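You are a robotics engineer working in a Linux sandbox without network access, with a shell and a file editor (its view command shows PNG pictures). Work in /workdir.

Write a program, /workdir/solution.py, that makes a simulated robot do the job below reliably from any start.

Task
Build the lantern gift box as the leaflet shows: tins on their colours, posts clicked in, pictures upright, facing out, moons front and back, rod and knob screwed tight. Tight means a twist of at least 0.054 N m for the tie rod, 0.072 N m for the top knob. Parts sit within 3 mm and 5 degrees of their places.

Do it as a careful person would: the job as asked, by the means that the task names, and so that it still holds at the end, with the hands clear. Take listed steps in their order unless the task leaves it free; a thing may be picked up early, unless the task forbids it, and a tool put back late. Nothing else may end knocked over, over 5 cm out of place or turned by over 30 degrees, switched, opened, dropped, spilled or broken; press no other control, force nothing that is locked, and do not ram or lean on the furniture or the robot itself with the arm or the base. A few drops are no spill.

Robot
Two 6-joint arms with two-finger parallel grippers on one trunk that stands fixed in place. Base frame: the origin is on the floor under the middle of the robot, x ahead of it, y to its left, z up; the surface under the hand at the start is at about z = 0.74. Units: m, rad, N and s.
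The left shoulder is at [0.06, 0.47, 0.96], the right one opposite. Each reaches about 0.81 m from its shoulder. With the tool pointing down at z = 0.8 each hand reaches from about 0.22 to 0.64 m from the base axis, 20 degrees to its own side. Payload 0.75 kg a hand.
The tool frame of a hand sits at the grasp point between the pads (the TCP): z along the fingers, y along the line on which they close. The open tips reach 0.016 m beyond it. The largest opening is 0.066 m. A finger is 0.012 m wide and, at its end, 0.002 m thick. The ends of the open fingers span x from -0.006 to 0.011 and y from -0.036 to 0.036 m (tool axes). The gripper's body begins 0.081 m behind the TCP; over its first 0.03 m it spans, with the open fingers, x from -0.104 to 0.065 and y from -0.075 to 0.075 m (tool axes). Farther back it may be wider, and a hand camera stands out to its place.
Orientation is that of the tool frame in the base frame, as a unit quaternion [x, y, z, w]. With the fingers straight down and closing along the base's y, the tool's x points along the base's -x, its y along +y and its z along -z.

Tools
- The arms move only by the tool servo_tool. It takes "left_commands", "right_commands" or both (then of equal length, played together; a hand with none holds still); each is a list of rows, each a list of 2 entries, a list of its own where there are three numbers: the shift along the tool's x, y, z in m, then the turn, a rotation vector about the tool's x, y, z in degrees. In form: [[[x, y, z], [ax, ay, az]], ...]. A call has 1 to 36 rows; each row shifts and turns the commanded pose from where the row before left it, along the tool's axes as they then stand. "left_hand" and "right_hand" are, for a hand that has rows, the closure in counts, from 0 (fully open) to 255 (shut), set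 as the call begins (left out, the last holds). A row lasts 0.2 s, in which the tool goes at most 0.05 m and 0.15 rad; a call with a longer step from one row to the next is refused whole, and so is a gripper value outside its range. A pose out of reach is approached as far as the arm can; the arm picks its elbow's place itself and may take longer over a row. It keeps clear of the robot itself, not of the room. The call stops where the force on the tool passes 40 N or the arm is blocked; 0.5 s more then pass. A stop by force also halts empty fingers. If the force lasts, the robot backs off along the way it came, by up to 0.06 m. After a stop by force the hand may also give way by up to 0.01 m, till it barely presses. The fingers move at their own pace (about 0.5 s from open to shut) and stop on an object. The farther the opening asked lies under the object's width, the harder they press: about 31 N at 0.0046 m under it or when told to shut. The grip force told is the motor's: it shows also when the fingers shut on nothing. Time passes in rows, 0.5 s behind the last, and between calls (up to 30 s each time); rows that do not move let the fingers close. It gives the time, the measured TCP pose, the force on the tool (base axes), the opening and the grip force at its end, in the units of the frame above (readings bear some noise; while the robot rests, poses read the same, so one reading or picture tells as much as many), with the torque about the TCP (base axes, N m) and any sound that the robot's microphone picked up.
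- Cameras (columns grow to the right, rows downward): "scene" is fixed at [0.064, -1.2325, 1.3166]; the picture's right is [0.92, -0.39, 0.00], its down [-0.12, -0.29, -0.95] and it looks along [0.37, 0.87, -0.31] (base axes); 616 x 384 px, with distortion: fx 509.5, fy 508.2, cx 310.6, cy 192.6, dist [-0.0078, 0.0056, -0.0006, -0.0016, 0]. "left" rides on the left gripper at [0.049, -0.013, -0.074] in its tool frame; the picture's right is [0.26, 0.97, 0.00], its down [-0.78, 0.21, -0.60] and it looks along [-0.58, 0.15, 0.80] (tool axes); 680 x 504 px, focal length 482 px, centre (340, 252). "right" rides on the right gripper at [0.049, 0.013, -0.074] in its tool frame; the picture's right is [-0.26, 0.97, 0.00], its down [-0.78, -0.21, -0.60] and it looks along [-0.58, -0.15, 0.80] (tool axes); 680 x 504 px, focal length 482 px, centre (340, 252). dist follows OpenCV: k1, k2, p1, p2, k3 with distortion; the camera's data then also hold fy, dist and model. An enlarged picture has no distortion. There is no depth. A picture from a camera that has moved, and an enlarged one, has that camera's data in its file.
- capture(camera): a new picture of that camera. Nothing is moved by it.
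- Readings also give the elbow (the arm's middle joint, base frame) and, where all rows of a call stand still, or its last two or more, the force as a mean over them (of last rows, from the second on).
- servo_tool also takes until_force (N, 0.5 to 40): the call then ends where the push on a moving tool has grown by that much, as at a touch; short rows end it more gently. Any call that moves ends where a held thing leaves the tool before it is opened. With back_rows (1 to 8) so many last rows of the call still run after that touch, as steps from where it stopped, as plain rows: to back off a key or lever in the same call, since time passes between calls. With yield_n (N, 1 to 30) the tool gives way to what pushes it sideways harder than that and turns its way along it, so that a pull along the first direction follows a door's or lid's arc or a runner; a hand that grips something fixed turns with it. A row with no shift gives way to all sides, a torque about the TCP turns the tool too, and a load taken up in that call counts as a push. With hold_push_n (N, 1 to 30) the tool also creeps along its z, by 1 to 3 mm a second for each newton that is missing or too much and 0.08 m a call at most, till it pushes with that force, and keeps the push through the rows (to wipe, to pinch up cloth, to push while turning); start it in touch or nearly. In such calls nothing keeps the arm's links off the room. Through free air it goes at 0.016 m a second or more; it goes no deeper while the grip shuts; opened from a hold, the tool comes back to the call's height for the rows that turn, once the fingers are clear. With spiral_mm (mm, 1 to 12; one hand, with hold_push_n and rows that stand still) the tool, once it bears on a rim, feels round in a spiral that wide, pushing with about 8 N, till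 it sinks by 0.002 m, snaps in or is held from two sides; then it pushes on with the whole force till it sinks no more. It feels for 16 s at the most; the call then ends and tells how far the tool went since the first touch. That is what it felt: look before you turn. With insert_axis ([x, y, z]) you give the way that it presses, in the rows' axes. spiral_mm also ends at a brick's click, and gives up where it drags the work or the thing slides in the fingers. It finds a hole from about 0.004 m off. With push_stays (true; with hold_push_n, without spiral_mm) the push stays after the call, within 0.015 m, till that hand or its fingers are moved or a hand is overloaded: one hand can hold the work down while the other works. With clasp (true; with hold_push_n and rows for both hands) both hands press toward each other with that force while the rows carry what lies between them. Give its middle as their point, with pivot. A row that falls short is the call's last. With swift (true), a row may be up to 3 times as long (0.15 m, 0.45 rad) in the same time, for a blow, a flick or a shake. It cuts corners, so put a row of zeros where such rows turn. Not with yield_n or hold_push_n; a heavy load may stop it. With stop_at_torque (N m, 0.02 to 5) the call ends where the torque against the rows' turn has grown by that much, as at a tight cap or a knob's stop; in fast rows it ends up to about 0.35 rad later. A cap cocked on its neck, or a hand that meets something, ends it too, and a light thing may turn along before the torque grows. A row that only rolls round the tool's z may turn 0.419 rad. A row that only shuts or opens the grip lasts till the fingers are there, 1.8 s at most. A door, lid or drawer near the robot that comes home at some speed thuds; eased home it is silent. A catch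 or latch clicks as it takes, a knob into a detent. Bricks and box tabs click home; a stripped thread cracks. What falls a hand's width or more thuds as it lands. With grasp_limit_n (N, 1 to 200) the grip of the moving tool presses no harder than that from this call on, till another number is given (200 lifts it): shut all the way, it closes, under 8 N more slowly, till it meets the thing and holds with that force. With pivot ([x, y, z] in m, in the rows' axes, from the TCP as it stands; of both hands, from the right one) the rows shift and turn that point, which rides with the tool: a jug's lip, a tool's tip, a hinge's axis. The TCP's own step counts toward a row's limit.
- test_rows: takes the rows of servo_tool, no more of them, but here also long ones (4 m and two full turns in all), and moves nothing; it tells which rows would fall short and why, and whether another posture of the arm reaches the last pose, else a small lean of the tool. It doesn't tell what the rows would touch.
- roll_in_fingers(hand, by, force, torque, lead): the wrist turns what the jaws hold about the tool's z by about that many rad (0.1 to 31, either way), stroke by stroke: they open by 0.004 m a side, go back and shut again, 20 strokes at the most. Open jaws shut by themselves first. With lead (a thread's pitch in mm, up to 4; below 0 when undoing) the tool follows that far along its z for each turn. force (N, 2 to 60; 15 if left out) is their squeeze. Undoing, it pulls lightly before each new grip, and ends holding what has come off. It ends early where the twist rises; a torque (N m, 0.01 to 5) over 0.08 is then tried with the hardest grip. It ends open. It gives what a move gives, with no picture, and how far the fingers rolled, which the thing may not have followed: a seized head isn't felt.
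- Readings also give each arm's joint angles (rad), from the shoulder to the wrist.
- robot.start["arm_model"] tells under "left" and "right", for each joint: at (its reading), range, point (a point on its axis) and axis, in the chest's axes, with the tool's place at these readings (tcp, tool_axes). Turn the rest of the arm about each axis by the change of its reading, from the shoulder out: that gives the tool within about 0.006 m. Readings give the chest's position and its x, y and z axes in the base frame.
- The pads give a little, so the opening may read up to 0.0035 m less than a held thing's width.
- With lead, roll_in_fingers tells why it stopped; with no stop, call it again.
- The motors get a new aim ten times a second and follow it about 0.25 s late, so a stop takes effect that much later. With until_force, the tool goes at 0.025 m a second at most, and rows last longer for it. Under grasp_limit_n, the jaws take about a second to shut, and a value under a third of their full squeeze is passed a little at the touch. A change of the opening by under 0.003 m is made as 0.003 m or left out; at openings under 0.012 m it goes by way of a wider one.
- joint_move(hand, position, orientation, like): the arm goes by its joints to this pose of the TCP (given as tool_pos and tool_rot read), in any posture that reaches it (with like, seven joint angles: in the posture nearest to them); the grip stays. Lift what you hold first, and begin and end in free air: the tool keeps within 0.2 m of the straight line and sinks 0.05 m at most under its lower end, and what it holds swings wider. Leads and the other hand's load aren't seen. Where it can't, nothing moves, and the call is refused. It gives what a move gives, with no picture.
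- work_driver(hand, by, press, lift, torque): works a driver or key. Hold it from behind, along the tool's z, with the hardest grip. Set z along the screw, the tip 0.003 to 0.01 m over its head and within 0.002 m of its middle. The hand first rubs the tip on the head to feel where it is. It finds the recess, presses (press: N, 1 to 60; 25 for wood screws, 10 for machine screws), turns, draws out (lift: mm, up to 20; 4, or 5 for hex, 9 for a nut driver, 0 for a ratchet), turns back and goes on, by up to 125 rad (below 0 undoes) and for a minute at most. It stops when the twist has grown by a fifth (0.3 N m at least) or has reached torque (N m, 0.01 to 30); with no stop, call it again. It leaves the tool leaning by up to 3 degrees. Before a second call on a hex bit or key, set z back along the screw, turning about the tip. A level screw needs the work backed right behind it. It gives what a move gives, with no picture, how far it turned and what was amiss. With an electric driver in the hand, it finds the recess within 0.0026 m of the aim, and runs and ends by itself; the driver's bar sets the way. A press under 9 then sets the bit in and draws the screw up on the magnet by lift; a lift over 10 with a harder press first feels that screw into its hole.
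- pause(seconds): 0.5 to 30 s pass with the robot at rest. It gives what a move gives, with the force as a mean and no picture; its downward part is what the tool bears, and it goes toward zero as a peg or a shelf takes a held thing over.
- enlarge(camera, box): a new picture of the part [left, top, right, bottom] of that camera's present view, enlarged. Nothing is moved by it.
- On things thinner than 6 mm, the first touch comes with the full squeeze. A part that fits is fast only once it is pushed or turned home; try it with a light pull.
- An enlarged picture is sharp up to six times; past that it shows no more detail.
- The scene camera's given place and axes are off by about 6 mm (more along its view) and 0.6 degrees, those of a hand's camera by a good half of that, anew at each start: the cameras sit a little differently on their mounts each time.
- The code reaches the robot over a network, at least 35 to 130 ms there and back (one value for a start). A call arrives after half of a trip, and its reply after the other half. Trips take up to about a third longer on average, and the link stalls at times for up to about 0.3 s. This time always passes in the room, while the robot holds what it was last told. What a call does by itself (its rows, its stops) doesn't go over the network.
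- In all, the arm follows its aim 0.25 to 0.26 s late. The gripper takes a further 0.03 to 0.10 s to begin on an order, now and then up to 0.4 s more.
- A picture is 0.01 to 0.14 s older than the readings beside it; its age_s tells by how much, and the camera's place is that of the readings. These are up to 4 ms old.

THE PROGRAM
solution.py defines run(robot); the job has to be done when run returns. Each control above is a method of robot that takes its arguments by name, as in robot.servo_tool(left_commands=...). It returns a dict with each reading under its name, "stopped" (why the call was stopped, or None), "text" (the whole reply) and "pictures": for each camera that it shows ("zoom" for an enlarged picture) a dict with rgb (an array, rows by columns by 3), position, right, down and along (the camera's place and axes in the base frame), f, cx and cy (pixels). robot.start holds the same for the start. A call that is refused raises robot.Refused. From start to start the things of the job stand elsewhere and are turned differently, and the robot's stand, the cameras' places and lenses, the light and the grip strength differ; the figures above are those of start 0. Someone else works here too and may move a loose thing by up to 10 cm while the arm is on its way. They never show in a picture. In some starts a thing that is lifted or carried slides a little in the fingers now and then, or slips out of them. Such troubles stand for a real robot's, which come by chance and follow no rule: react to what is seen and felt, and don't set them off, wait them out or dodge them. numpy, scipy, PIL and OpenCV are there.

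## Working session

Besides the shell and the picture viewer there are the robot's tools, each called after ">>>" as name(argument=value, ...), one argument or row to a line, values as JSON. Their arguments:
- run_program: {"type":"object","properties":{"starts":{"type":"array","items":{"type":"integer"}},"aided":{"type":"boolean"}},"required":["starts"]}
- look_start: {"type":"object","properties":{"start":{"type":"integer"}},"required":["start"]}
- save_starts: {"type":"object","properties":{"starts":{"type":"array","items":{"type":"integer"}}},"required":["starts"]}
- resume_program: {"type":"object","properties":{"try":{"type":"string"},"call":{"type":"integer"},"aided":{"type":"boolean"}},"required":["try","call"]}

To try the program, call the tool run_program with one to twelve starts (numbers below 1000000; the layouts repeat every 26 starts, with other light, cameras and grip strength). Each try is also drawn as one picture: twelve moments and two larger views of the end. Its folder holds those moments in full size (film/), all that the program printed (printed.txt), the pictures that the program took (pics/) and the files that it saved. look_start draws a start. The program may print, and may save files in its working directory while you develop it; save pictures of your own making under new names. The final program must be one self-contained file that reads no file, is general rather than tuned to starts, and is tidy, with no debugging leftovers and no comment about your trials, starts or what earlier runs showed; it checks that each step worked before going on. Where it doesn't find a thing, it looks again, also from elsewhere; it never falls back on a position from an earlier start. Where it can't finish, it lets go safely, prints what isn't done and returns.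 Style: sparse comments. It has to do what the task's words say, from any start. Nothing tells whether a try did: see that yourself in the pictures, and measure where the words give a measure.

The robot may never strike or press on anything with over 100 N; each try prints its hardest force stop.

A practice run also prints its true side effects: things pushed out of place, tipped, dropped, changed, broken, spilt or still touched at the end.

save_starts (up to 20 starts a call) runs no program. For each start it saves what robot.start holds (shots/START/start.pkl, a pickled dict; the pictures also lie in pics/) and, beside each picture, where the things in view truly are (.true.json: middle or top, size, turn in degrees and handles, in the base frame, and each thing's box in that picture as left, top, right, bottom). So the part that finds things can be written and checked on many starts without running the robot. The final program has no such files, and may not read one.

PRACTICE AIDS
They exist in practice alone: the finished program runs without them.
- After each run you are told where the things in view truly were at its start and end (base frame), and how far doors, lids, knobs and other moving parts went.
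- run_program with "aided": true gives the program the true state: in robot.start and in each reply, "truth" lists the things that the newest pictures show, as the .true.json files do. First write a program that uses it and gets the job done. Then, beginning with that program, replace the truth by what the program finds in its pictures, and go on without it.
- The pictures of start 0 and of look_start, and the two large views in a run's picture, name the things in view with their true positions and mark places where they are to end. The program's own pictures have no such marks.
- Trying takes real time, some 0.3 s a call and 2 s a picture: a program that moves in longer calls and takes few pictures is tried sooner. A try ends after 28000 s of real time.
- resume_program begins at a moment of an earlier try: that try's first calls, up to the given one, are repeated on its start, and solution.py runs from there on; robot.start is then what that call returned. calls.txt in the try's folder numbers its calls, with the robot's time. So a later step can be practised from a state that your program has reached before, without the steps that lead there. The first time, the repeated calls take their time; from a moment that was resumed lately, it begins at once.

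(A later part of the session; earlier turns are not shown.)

```bash
cd /workdir && wc -l src/*.py && cat src/a_geom.py src/b_vision.py
```

```text
   122 src/a_geom.py
   461 src/b_vision.py
   151 src/c_parts.py
   351 src/d_arm.py
   279 src/e_cell.py
   274 src/f_find.py
   614 src/g_job.py
    78 src/h_run.py
  2330 total
"""Builds the lantern gift box with two soft arms, guided by edge models fitted to the hand cameras' pictures."""
import functools
import itertools

import cv2
import numpy as np
from scipy.spatial import ConvexHull
from scipy.spatial.transform import Rotation

MM = 1e-3
DEG = np.pi / 180
EX, EY, EZ = np.eye(3)


class Trouble(Exception):
    pass


class NoView(Trouble):
    pass


class Missing(Trouble):
    def __init__(self, body, what="isn't where it was"):
        super().__init__(f"the {body.name} {what}")
        self.body = body


# ---------------------------------------------------------------- geometry

def unit(v):
    v = np.asarray(v, float)
    return v / np.maximum(np.linalg.norm(v, axis=-1, keepdims=True), 1e-12)


def norm(v):
    return float(np.linalg.norm(v))


def rot(v):
    return cv2.Rodrigues(np.asarray(v, float))[0]


def rotvec(R):
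    return Rotation.from_matrix(R[:3, :3]).as_rotvec()


def frame(p=(0, 0, 0), R=None):
    T = np.eye(4)
    T[:3, 3] = p
    if R is not None:
        T[:3, :3] = R
    return T


def level(x, y, z, yaw=0.0):
    return frame((x, y, z), rot(EZ * yaw))


def inv(T):
    return frame(-T[:3, :3].T @ T[:3, 3], T[:3, :3].T)


def apply(T, P):
    return np.asarray(P, float) @ T[:3, :3].T + T[:3, 3]


def twist(x):
    return frame(x[:3], rot(x[3:]))


def untwist(T):
    return np.r_[T[:3, 3], rotvec(T)]


def rigid(T):
    return twist(untwist(T))


def shifted(T, d):
    return frame(T[:3, 3] + d, T[:3, :3])


def yaw_of(T):
    return float(np.arctan2(T[1, 0] - T[0, 1], T[0, 0] + T[1, 1]))


def wrap(a, period=2 * np.pi):
    return (a + period / 2) % period - period / 2


def angle(a, b):
    return float(np.arccos(np.clip(unit(a) @ unit(b), -1, 1)))


def swing(a, b):
    """The least rotation that takes direction a to b."""
    return rot(unit(np.cross(a, b)) * angle(a, b))


def turn_about(axis, a, b):
    """The angle about an axis that takes a toward b."""
    return float(np.arctan2(axis @ np.cross(a, b), a @ b - (axis @ a) * (axis @ b)))


def adjoint(T):
    """Carries twists given in the frame T over to the frame that T is given in."""
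    R = T[:3, :3]
    return np.block([[R, np.cross(T[:3, 3], R.T).T], [np.zeros((3, 3)), R]])


def spread(shift, turn):
    return np.r_[np.broadcast_to(shift, 3) * MM, np.broadcast_to(turn, 3) * DEG]


def aim(heading, tilt=0.0, roll=0.0):
    """Tool axes: fingers down, then tilted out toward the heading, then rolled."""
    return rot(EZ * heading) @ rot(-EY * tilt) @ np.diag([-1.0, 1.0, -1.0]) @ rot(EZ * roll)


def blend(A, B, s):
    return frame(A[:3, 3] + s * (B[:3, 3] - A[:3, 3]), A[:3, :3] @ rot(s * rotvec(A[:3, :3].T @ B[:3, :3])))
# ---------------------------------------------------------------- edge models

# Colour contrasts: weights on R, G, B whose sum is higher inside an edge than outside.
ANY = np.zeros(3)
RED = np.array([0.7, -0.7, 0.0])
GOLD = np.array([0.0, 0.7, -0.7])
WARM = np.array([0.7, 0.0, -0.7])
BRIGHT = np.full(3, 0.58)
DARK = -BRIGHT
# Colours by hue, its tolerance and the least saturation.
HUES = {"red": (0, 11, 0.42), "orange": (22, 10, 0.45), "gold": (44, 13, 0.42), "green": (130, 25, 0.3),
        "purple": (275, 30, 0.22), "blue": (219, 18, 0.42)}


class Shape:
    """Convex solids that hide things, and the edges and colours that show in pictures (sizes in mm)."""

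    def __init__(self):
        self.solids, self.hulls, self.rows, self.lathes, self.marks = [], [], [], [], []

    def mark(self, colour, points, weight=1.0):
        """Points that show a colour or, with a negative weight, don't."""
        self.marks.append((colour, np.array(points, float) * MM, weight))
        return self

    def solid(self, points):
        points = np.asarray(points, float) * MM
        hull = ConvexHull(points)
        self.hulls.append(hull)
        planes = np.unique(hull.equations.round(7), axis=0)
        middle = (points.min(0) + points.max(0)) / 2
        self.solids.append((planes, middle, np.linalg.norm(points - middle, axis=1).max()))
        return self

    def samples(self, P, tangent, inward, n1, n2, contrast):
        """An edge shows where just one of the faces n1 and n2 looks at the camera."""
        columns = [P * MM, unit(tangent), unit(inward), unit(n1), unit(n2), contrast]
        self.rows.append(np.hstack([np.broadcast_to(c, P.shape) for c in columns]))

    def line(self, a, b, inward, n1, n2=ANY, contrast=ANY):
        a, b = np.array(a, float), np.array(b, float)
        length = norm(b - a)
        trim = min(1.0, 0.2 * length) / length
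        t = np.linspace(trim, 1 - trim, int(np.clip(length / 0.7, 4, 120)))[:, None]
        self.samples(a + t * (b - a), b - a, inward, n1, n2, contrast)

    def outline(self, corners, normal, contrast, hole=False):
        corners = np.array(corners, float)
        for a, b in zip(corners, np.roll(corners, -1, 0)):
            inward = np.cross(normal, b - a)
            inward *= np.sign(inward @ (corners.mean(0) - a)) * (-1 if hole else 1)
            self.line(a, b, inward, normal, contrast=contrast)

    def circle(self, centre, r, contrast, hole=False, normal=EZ, rim=False):
        t = np.linspace(0, 2 * np.pi, int(np.clip(8 * r, 24, 120)), endpoint=False)
        out = np.c_[np.cos(t), np.sin(t), 0 * t]
        inward = -out - normal if rim else out if hole else -out
        self.samples(centre + r * out, np.cross(EZ, out), inward, normal, out if rim else ANY, contrast)

    def band(self, r, z0, z1):
        t = np.linspace(0, 2 * np.pi, 120, endpoint=False)
        out = np.c_[np.cos(t), np.sin(t), 0 * t]
        for z, inward in ((z0, EZ), (z1, -EZ)):
            self.samples(r * out + EZ * z, np.cross(EZ, out), inward, out, ANY, ANY)
        return self

    def box(self, lo, hi, contrast=None):
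        self.solid(list(itertools.product(*zip(lo, hi))))
        if contrast is not None:
            for k, s, t in itertools.product(range(3), (0, 1), (0, 1)):
                i, j = (k + 1) % 3, (k + 2) % 3
                a, b = np.array(lo, float), np.array(hi, float)
                a[i] = b[i] = (lo, hi)[s][i]
                a[j] = b[j] = (lo, hi)[t][j]
                n1, n2 = np.eye(3)[i] * (2 * s - 1), np.eye(3)[j] * (2 * t - 1)
                self.line(a, b, -n1 - n2, n1, n2, contrast)
        return self

    def lathe(self, profile, contrast=None):
        """A convex body of revolution about z, given as (radius, height) pairs."""
        t = np.arange(16) * np.pi / 8
        self.solid(np.vstack([np.c_[r * np.cos(t), r * np.sin(t), 0 * t + z] for r, z in profile]))
        if contrast is not None:
            self.lathes += [(np.array(a) * MM, np.array(b) * MM, contrast) for a, b in zip(profile, profile[1:])]
        return self

    def edges(self, eye):
        """Rows of point, tangent, inward direction and contrast for the edges that face the eye."""
        if len(self.rows) != 1:
            self.rows = [np.vstack(self.rows + [np.zeros((0, 18))])]
        E = self.rows[0]
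        view = unit(eye - E[:, :3])
        d1, d2 = (E[:, 9:12] * view).sum(1), (E[:, 12:15] * view).sum(1)
        flat = ~E[:, 12:15].any(1)
        keep = np.where(flat, d1 > 0.12, (d1 > 0) != (d2 > 0))
        out = [np.c_[E[keep, :9], E[keep, 15:]]]
        for (r0, z0), (r1, z1), contrast in self.lathes:
            nr, nz = unit([z1 - z0, r0 - r1])
            c = (nr * r0 + nz * (z0 - eye[2])) / (nr * np.hypot(eye[0], eye[1]) + 1e-12)
            if abs(c) < 0.98:
                length = np.hypot(r1 - r0, z1 - z0) / MM
                trim = min(1.0 / length, 0.2)
                t = np.linspace(trim, 1 - trim, int(np.clip(length / 0.7, 4, 150)))[:, None]
                for side in (-1, 1):
                    phi = np.arctan2(eye[1], eye[0]) + side * np.arccos(c)
                    radial = np.array([np.cos(phi), np.sin(phi), 0])
                    a, b = r0 * radial + z0 * EZ, r1 * radial + z1 * EZ
                    rest = np.r_[unit(b - a), -nr * radial - nz * EZ, contrast]
                    out.append(np.c_[a + t * (b - a), np.tile(rest, (len(t), 1))])
        return np.vstack(out)

    def skin(self):
        """Points all over the surface, some 8 mm apart."""
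        points = []
        for hull in self.hulls:
            for a, b, c in hull.points[hull.simplices]:
                n = int(max(norm(a - b), norm(b - c), norm(c - a)) / 0.005) + 2
                u, v = (x.ravel() / (n - 1) for x in np.indices((n, n)))
                points.append((a + u[:, None] * (b - a) + v[:, None] * (c - a))[u + v < 1.001])
        points = np.vstack(points)
        thinned = points[np.unique(points // 0.008, axis=0, return_index=True)[1]]
        return np.vstack([thinned] + [hull.points[hull.vertices] for hull in self.hulls])

    def ball(self):
        points = np.vstack([hull.points for hull in self.hulls])
        middle = (points.min(0) + points.max(0)) / 2
        return middle, np.linalg.norm(points - middle, axis=1).max()

    def gap(self, P, limit):
        """A lower bound for the distance of the points from the solids, up to a limit."""
        for planes, middle, radius in self.solids:
            near = P[((P - middle) ** 2).sum(1) < (radius + max(limit, 0)) ** 2]
            if len(near):
                limit = min(limit, (near @ planes[:, :3].T + planes[:, 3]).max(1).min())
        return limit

    def distances(self, P):
        return np.min([(P @ planes[:, :3].T + planes[:, 3]).max(1) for planes, _, _ in self.solids], 0)

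    def hides(self, eye, P, margin):
        hidden = np.zeros(len(P), bool)
        D = P - eye
        length = np.linalg.norm(D, axis=1)
        D = D / length[:, None]
        for planes, middle, radius in self.solids:
            m = middle - eye
            along = np.clip(D @ m, 0, length)
            near = np.flatnonzero((m @ m - 2 * along * (D @ m) + along ** 2 < (radius + 0.004) ** 2) & ~hidden)
            if len(near):
                slope = D[near] @ planes[:, :3].T
                slope[np.abs(slope) < 1e-9] = 1e-9
                t = (margin - planes[:, :3] @ eye - planes[:, 3]) / slope
                enter = np.where(slope < 0, t, 0.003).max(1)
                leave = np.where(slope > 0, t, np.inf).min(1)
                hidden[near] = enter < np.minimum(leave, length[near] - max(6 * margin, 0))
        return hidden


class Body:
    """A pose, relative to a parent if it has one, and what is to be seen there."""

    def __init__(self, name, shape=None, T=None, parent=None):
        self.name, self.shape, self.parent = name, shape, parent
        self.T = np.eye(4) if T is None else T

    @property
    def pose(self):
        return self.T if self.parent is None else self.parent.pose @ self.T

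    @property
    def place(self):
        return self.pose[:3, 3]

    def attach(self, parent):
        pose = self.pose
        self.parent, self.T = parent, rigid(pose if parent is None else inv(parent.pose) @ pose)

    def rides_on(self, other):
        return self is other or (self.parent is not None and self.parent.rides_on(other))


class Part(Body):
    """Something to build in. Once taken, it has a grip (the tool's pose on it) and a goal (its pose on the base)."""

    def __init__(self, name, shape, width, slot=None, rack=None):
        self.slot = None if slot is None else frame(np.array(slot) * MM)
        super().__init__(name, shape, self.slot, rack)
        self.width = width * MM
        self.grip = self.goal = self.origin = None
        self.fast, self.turned, self.drags = False, 0.0, []


class View:
    def __init__(self, picture, camera, blockers=()):
        self.camera, self.rgb, self.blockers = camera, picture["rgb"], blockers
        self.image = cv2.GaussianBlur(self.rgb.astype(np.float32), (0, 0), 0.8)
        self.f, self.centre = picture["f"], np.array([picture["cx"], picture["cy"]]) - 0.5
        self.size = np.array(self.rgb.shape[1::-1])

    def project(self, P):
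        C = apply(inv(self.camera.pose), P)
        return C[..., :2] / np.maximum(C[..., 2:], 1e-4) * self.f + self.centre

    def nearness(self, P):
        """How many times larger than usual these points, and the model's flaws, show."""
        return np.clip(0.24 / np.linalg.norm(P - self.camera.place, axis=-1), 1, 4)

    def inside(self, uv, margin=4):
        return ((uv > margin) & (uv < self.size - margin)).all(-1)

    def ray(self, uv):
        uv = np.asarray(uv, float)
        return np.concatenate([(uv - self.centre) / self.f, np.ones_like(uv[..., :1])], -1) @ self.camera.pose[:3, :3].T

    def onto(self, uv, z):
        d, eye = self.ray(uv), self.camera.place
        return eye + d * (z - eye[2]) / np.minimum(d[..., 2:], -1e-6)

    def sample(self, uv, image=None):
        uv = uv.astype(np.float32)
        return cv2.remap(self.image if image is None else image, uv[..., 0], uv[..., 1], cv2.INTER_LINEAR, borderMode=cv2.BORDER_REPLICATE)

    def tints(self):
        hue, saturation, value = cv2.cvtColor(self.image / 255, cv2.COLOR_RGB2HSV).transpose(2, 0, 1)
        tints = {name: (np.abs(wrap(hue - h, 360)) < within) & (saturation > least) & (value > 0.12)
                 for name, (h, within, least) in HUES.items()}
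        tints.update(dark=value < 0.26, vivid=tints["orange"] | tints["green"] | tints["purple"])
        return {name: tint.astype(np.float32) for name, tint in tints.items()}

    def shows(self, colour, P):
        return self.sample(self.project(P)[None], self.tints[colour])[0]

    def scan(self, marks, scene, stances, places, height):
        """How well colour marks agree with the picture for each stance moved to each place; what is hidden doesn't count."""
        rows, columns = np.mgrid[4:self.size[1]:8, 4:self.size[0]:8]
        free = self.clear(self.onto(np.c_[columns.ravel(), rows.ravel()], height), scene, margin=0.002)
        free = cv2.resize(free.reshape(rows.shape).astype(np.float32), tuple(self.size))
        free[[0, -1]] = free[:, [0, -1]] = 0
        score = np.zeros((len(stances), len(places)))
        for colour, P, weight in marks:
            vote = weight * free * cv2.GaussianBlur(2 * self.tints[colour] - 1, (0, 0), 2.5)
            for k, T in enumerate(stances):
                score[k] += self.sample(self.project(apply(T, P) + places[:, None]), vote).sum(1)
        return score / sum(abs(weight) * len(P) for _, P, weight in marks)

    def clear(self, P, scene, owner=None, margin=0.0008):
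        """Which of these points lie in the picture with nothing before them."""
        free = self.inside(self.project(P))
        for body in [*self.blockers, *scene]:
            i = np.flatnonzero(free)
            if len(i) and body.shape is not None:
                back = inv(body.pose)
                free[i] = ~body.shape.hides(apply(back, self.camera.place), apply(back, P[i]),
                                            -0.00015 if body is owner else margin)
        return free

    def edges(self, body, scene, spacing=4.0):
        """The body's visible edges: points in its own frame, outward picture normals, contrasts."""
        pose = body.pose
        E = body.shape.edges(apply(inv(pose), self.camera.place))
        P = apply(pose, E[:, :3])
        uv = self.project(P)
        tangent = unit(self.project(P + 1e-4 * E[:, 3:6] @ pose[:3, :3].T) - uv)
        normal = np.c_[-tangent[:, 1], tangent[:, 0]]
        inward = self.project(P + 1e-4 * E[:, 6:9] @ pose[:3, :3].T) - uv
        normal *= np.where((normal * inward).sum(1) > 0, -1, 1)[:, None]
        i = np.flatnonzero(self.inside(uv))
        cells = np.c_[uv[i] // spacing, np.round(normal[i] * 1.2)]
        i = i[np.unique(cells, axis=0, return_index=True)[1]] if len(i) else i
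        i = i[self.clear(P[i], scene, body)]
        return E[i, :3], normal[i], E[i, 9:]

    def search(self, uv, normal, contrast, reach):
        """Offsets along the normals to the best edge within reach, and where there is one."""
        step = 0.5 if reach < 7 else 1.0
        t = np.arange(-np.ceil(reach) - 2, np.ceil(reach) + 2.01, step)
        line = uv[:, None] + t[None, :, None] * normal[:, None]
        side = normal[:, None, ::-1] * [-1, 1]
        profile = sum(self.sample(line + s * side) for s in (-1.6, 0, 1.6)) / 3
        k = int(1 / step)
        change, t = profile[:, :-2 * k] - profile[:, 2 * k:], t[k:-k]
        g = np.where(contrast.any(1)[:, None], (change * contrast[:, None]).sum(2), np.linalg.norm(change, axis=2))
        peak = (g[:, 1:-1] >= g[:, :-2]) & (g[:, 1:-1] > g[:, 2:]) & (g[:, 1:-1] > 4.0)
        score = np.where(peak, np.sqrt(np.abs(g[:, 1:-1])) * np.exp(-0.5 * (t[1:-1] / reach) ** 2), 0)
        best, i = score.argmax(1) + 1, np.arange(len(uv))
        a, b, c = g[i, best - 1], g[i, best], g[i, best + 1]
        return t[best] + 0.5 * step * (a - c) / np.minimum(a - 2 * b + c, -1e-6), peak.any(1)

    def rate(self, bodies, scene, moves, blur):
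        """How well the bodies' edges lie on the picture's after each of these moves in the room."""
        rows = [(apply(b.pose, P), n, c) for b in bodies for P, n, c in [self.edges(b, scene, 4.0)]]
        P, normal, contrast = (np.vstack(x)[::1 + sum(len(r[0]) for r in rows) // 400] for x in zip(*rows))
        if not len(P):
            return np.zeros(len(moves))
        uv = self.project(P @ moves[:, :3, :3].transpose(0, 2, 1) + moves[:, None, :3, 3])
        soft = cv2.GaussianBlur(self.image, (0, 0), blur)
        change = self.sample(uv - 1.3 * blur * normal, soft) - self.sample(uv + 1.3 * blur * normal, soft)
        g = np.where(contrast.any(1), np.maximum((change * contrast).sum(2), 0), 0.5 * np.linalg.norm(change, axis=2))
        return (g / (g + 20)) @ balance(normal)

    def slide(self, bodies, scene, reach, rolls=(0.0,)):
        """The shift (px) and roll about the picture's middle that lay the bodies' edges best on the picture."""
        rows = [(self.project(apply(b.pose, P)), n, c) for b in bodies for P, n, c in [self.edges(b, scene, 6.0)]]
        uv, normal, contrast = (np.vstack(x) for x in zip(*rows))
        if len(uv) < 6:
            return np.zeros(2), 0.0
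        k = max(2, int(np.ceil(reach / 24)))
        small = cv2.GaussianBlur(cv2.resize(self.image, None, fx=1 / k, fy=1 / k, interpolation=cv2.INTER_AREA), (0, 0), 0.9)
        r = int(np.ceil(reach / k))
        pad = r + 40
        gx, gy = (np.pad(cv2.Sobel(small, -1, *d) / 4, ((pad, pad), (pad, pad), (0, 0))) for d in ((1, 0), (0, 1)))
        pick = np.linspace(0, len(uv) - 1, min(len(uv), 350)).astype(int)
        offsets = np.arange(-r, r + 1)
        nearness = np.exp(-0.15 * (offsets[:, None] ** 2 + offsets ** 2) / r ** 2)
        best = (-np.inf, np.zeros(2), 0.0)
        for roll in rolls:
            turn = rot(EZ * roll)[:2, :2]
            at = np.round(((uv[pick] - self.centre) @ turn.T + self.centre + 0.5) / k - 0.5).astype(int) + pad
            total = np.zeros_like(nearness)
            for (x, y), n, c in zip(at, normal[pick] @ turn.T, contrast[pick]):
                window = np.s_[y - r:y + r + 1, x - r:x + r + 1]
                change = -n[0] * gx[window] - n[1] * gy[window]
                if change.shape[:2] == total.shape:
                    g = np.maximum(change @ c, 0) if c.any() else 0.5 * np.linalg.norm(change, axis=2)
                    total += g / (g + 10)
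            total *= nearness
            y, x = np.unravel_index(total.argmax(), total.shape)
            if total[y, x] > best[0]:
                best = (total[y, x], np.array([x - r, y - r], float) * k, roll)
        return best[1:]


class Loose:
    """How far a body may be off (mm and degrees along the axes of a pivot frame that rides on it)."""

    def __init__(self, body, shift, turn, pivot=None):
        self.body = body
        self.sigma = spread(shift, turn)
        self.pivot = np.eye(4) if pivot is None else pivot
        self.start = body.T @ self.pivot

    @property
    def offset(self):
        return untwist(inv(self.start) @ self.body.T @ self.pivot)

    def undo(self):
        self.body.T = rigid(self.start @ inv(self.pivot))

    def guesses(self, views, targets, scene, shift, turn, steps=6, count=1):
        """The body's poses, of a grid around the present one, that suit the pictures best and lie well apart."""
        reach = spread(shift, turn)
        grid = np.array(list(itertools.product(*(np.linspace(-1, 1, 2 * steps + 1) if r else [0.0] for r in reach))))
        moves = np.tile(np.eye(4), (len(grid), 1, 1))
        moves[:, :3, 3] = (grid * reach)[:, :3]
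        moves[:, :3, :3] = Rotation.from_rotvec((grid * reach)[:, 3:]).as_matrix()
        pivot = self.body.pose @ self.pivot
        score, poses = 1e-9, []
        for view in views:
            blur = np.clip(0.45 * reach[:3].max() / steps * view.f / norm(view.camera.place - pivot[:3, 3]), 1.2, 8)
            score = score + view.rate(targets, scene, pivot @ moves @ inv(pivot), blur)
        score = score * (1 - 0.08 * np.linalg.norm(grid, axis=1))
        for _ in range(count):
            poses.append(rigid(self.body.T @ self.pivot @ moves[score.argmax()] @ inv(self.pivot)))
            score[np.abs(grid - grid[score.argmax()]).max(1) < 2.5 / steps] = 0
        return poses

    def hunt(self, *arguments):
        self.body.T, = self.guesses(*arguments)


def balance(normal):
    """Weights by which a few edge points of one direction count nearly as much as many of another."""
    direction = np.round(np.arctan2(*normal.T) / (np.pi / 4)).astype(int) % 8
    return 1 / (np.bincount(direction)[direction] + 8)


def best_fit(views, targets, loose, scene, starts, reaches=(8, 5, 3, 2), strict=0.35, possible=lambda: True):
    """Fits the first of the loose bodies from each of these poses and keeps the best; the first pose has the benefit of doubt."""
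    fits = []
    for n, T in enumerate(starts):
        loose[0].start = T @ loose[0].pivot
        for x in loose:
            x.undo()
        fit = Fit(views, targets, loose, scene, reaches)
        fits.append((fit.worth(strict) + (0.3 if n == 0 else 0 if possible() else -np.inf), fit, [x.body.T for x in loose], loose[0].start))
    _, fit, poses, loose[0].start = max(fits, key=lambda fit: fit[0])
    for x, T in zip(loose, poses):
        x.body.T = T
    fit.fits = best_fit.fits = [round(float(f[0]), 1) for f in fits]  #dbg
    return fit


class Fit:
    """Moves the loose bodies and cameras till the targets' edges lie on those in the views."""

    def __init__(self, views, targets, loose, scene, reaches=(8, 5, 3, 2)):
        self.loose, self.matches = loose, []
        weight = np.concatenate([1 / x.sigma for x in loose])
        self.information = np.diag(weight ** 2)
        for n, reach in enumerate(reaches):
            if n < 2 or n == len(reaches) - 1:
                found = [(v, b) + v.edges(b, scene) for v in views for b in targets]
            self.matches = []
            for view, body, P, normal, contrast in found:
                if len(P):
                    points = apply(body.pose, P)
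                    uv, scale = view.project(points), view.nearness(points)
                    offset, ok = view.search(uv, normal * scale[:, None], contrast, reach)
                    goal = uv + (np.where(ok, offset, 1e4) * scale)[:, None] * normal
                    self.matches.append((view, body, P, normal, goal, scale))
            for share in (0.6, 0.35, 0.22, 0.18):
                self.improve(weight, reach * share)

    def improve(self, weight, slack):
        H = np.diag(weight ** 2)
        g = -weight ** 2 * np.concatenate([x.offset for x in self.loose])
        for view, body, P, normal, goal, scale in self.matches:
            P = apply(body.pose, P)
            miss = ((goal - view.project(P)) * normal).sum(1)
            J = self.slope(view, body, P, normal)
            w = 1 / (1 + (miss / (slack * scale)) ** 2) ** 2 / (scale * max(1.0, 2 * slack)) ** 2
            H += J.T @ (J * w[:, None])
            g += J.T @ (w * miss)
        self.information = H
        for x, step in zip(self.loose, np.linalg.solve(H, g).reshape(-1, 6)):
            x.body.T = rigid(x.body.T @ x.pivot @ twist(step) @ inv(x.pivot))

    def slope(self, view, body, P, normal):
        camera = view.camera.pose
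        C = apply(inv(camera), P)
        d = np.c_[normal, -(normal * C[:, :2]).sum(1) / C[:, 2]] * view.f / C[:, 2:]
        d, columns = d @ camera[:3, :3].T, []
        for x in self.loose:
            sign = body.rides_on(x.body) - view.camera.rides_on(x.body)
            T = x.body.pose @ x.pivot
            columns.append(sign * np.c_[d @ T[:3, :3], np.cross(P - T[:3, 3], d) @ T[:3, :3]])
        return np.hstack(columns)

    def hits(self, bodies=None, view=None):
        """For each body in each view, which of its edge points were found in place, and their normals."""
        return [(np.abs(((goal - v.project(apply(b.pose, P))) * normal).sum(1)) < 0.9 * scale, normal)
                for v, b, P, normal, goal, scale in self.matches if (bodies is None or b in bodies) and view in (None, v)]

    def support(self, bodies=None, view=None):
        """How many edge points were found in place, and their share of those expected."""
        hits = np.concatenate([[]] + [hit for hit, _ in self.hits(bodies, view)])
        return int(hits.sum()), float(hits.sum() / max(len(hits), 1))

    def worth(self, strict):
        return sum(np.where(hit, 1, -strict) @ balance(normal) for hit, normal in self.hits())

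    def covariance(self, body):
        i = 6 * [x.body for x in self.loose].index(body)
        return np.linalg.inv(self.information)[i:i + 6, i:i + 6]

    def undo(self):
        for x in self.loose:
            x.undo()
```

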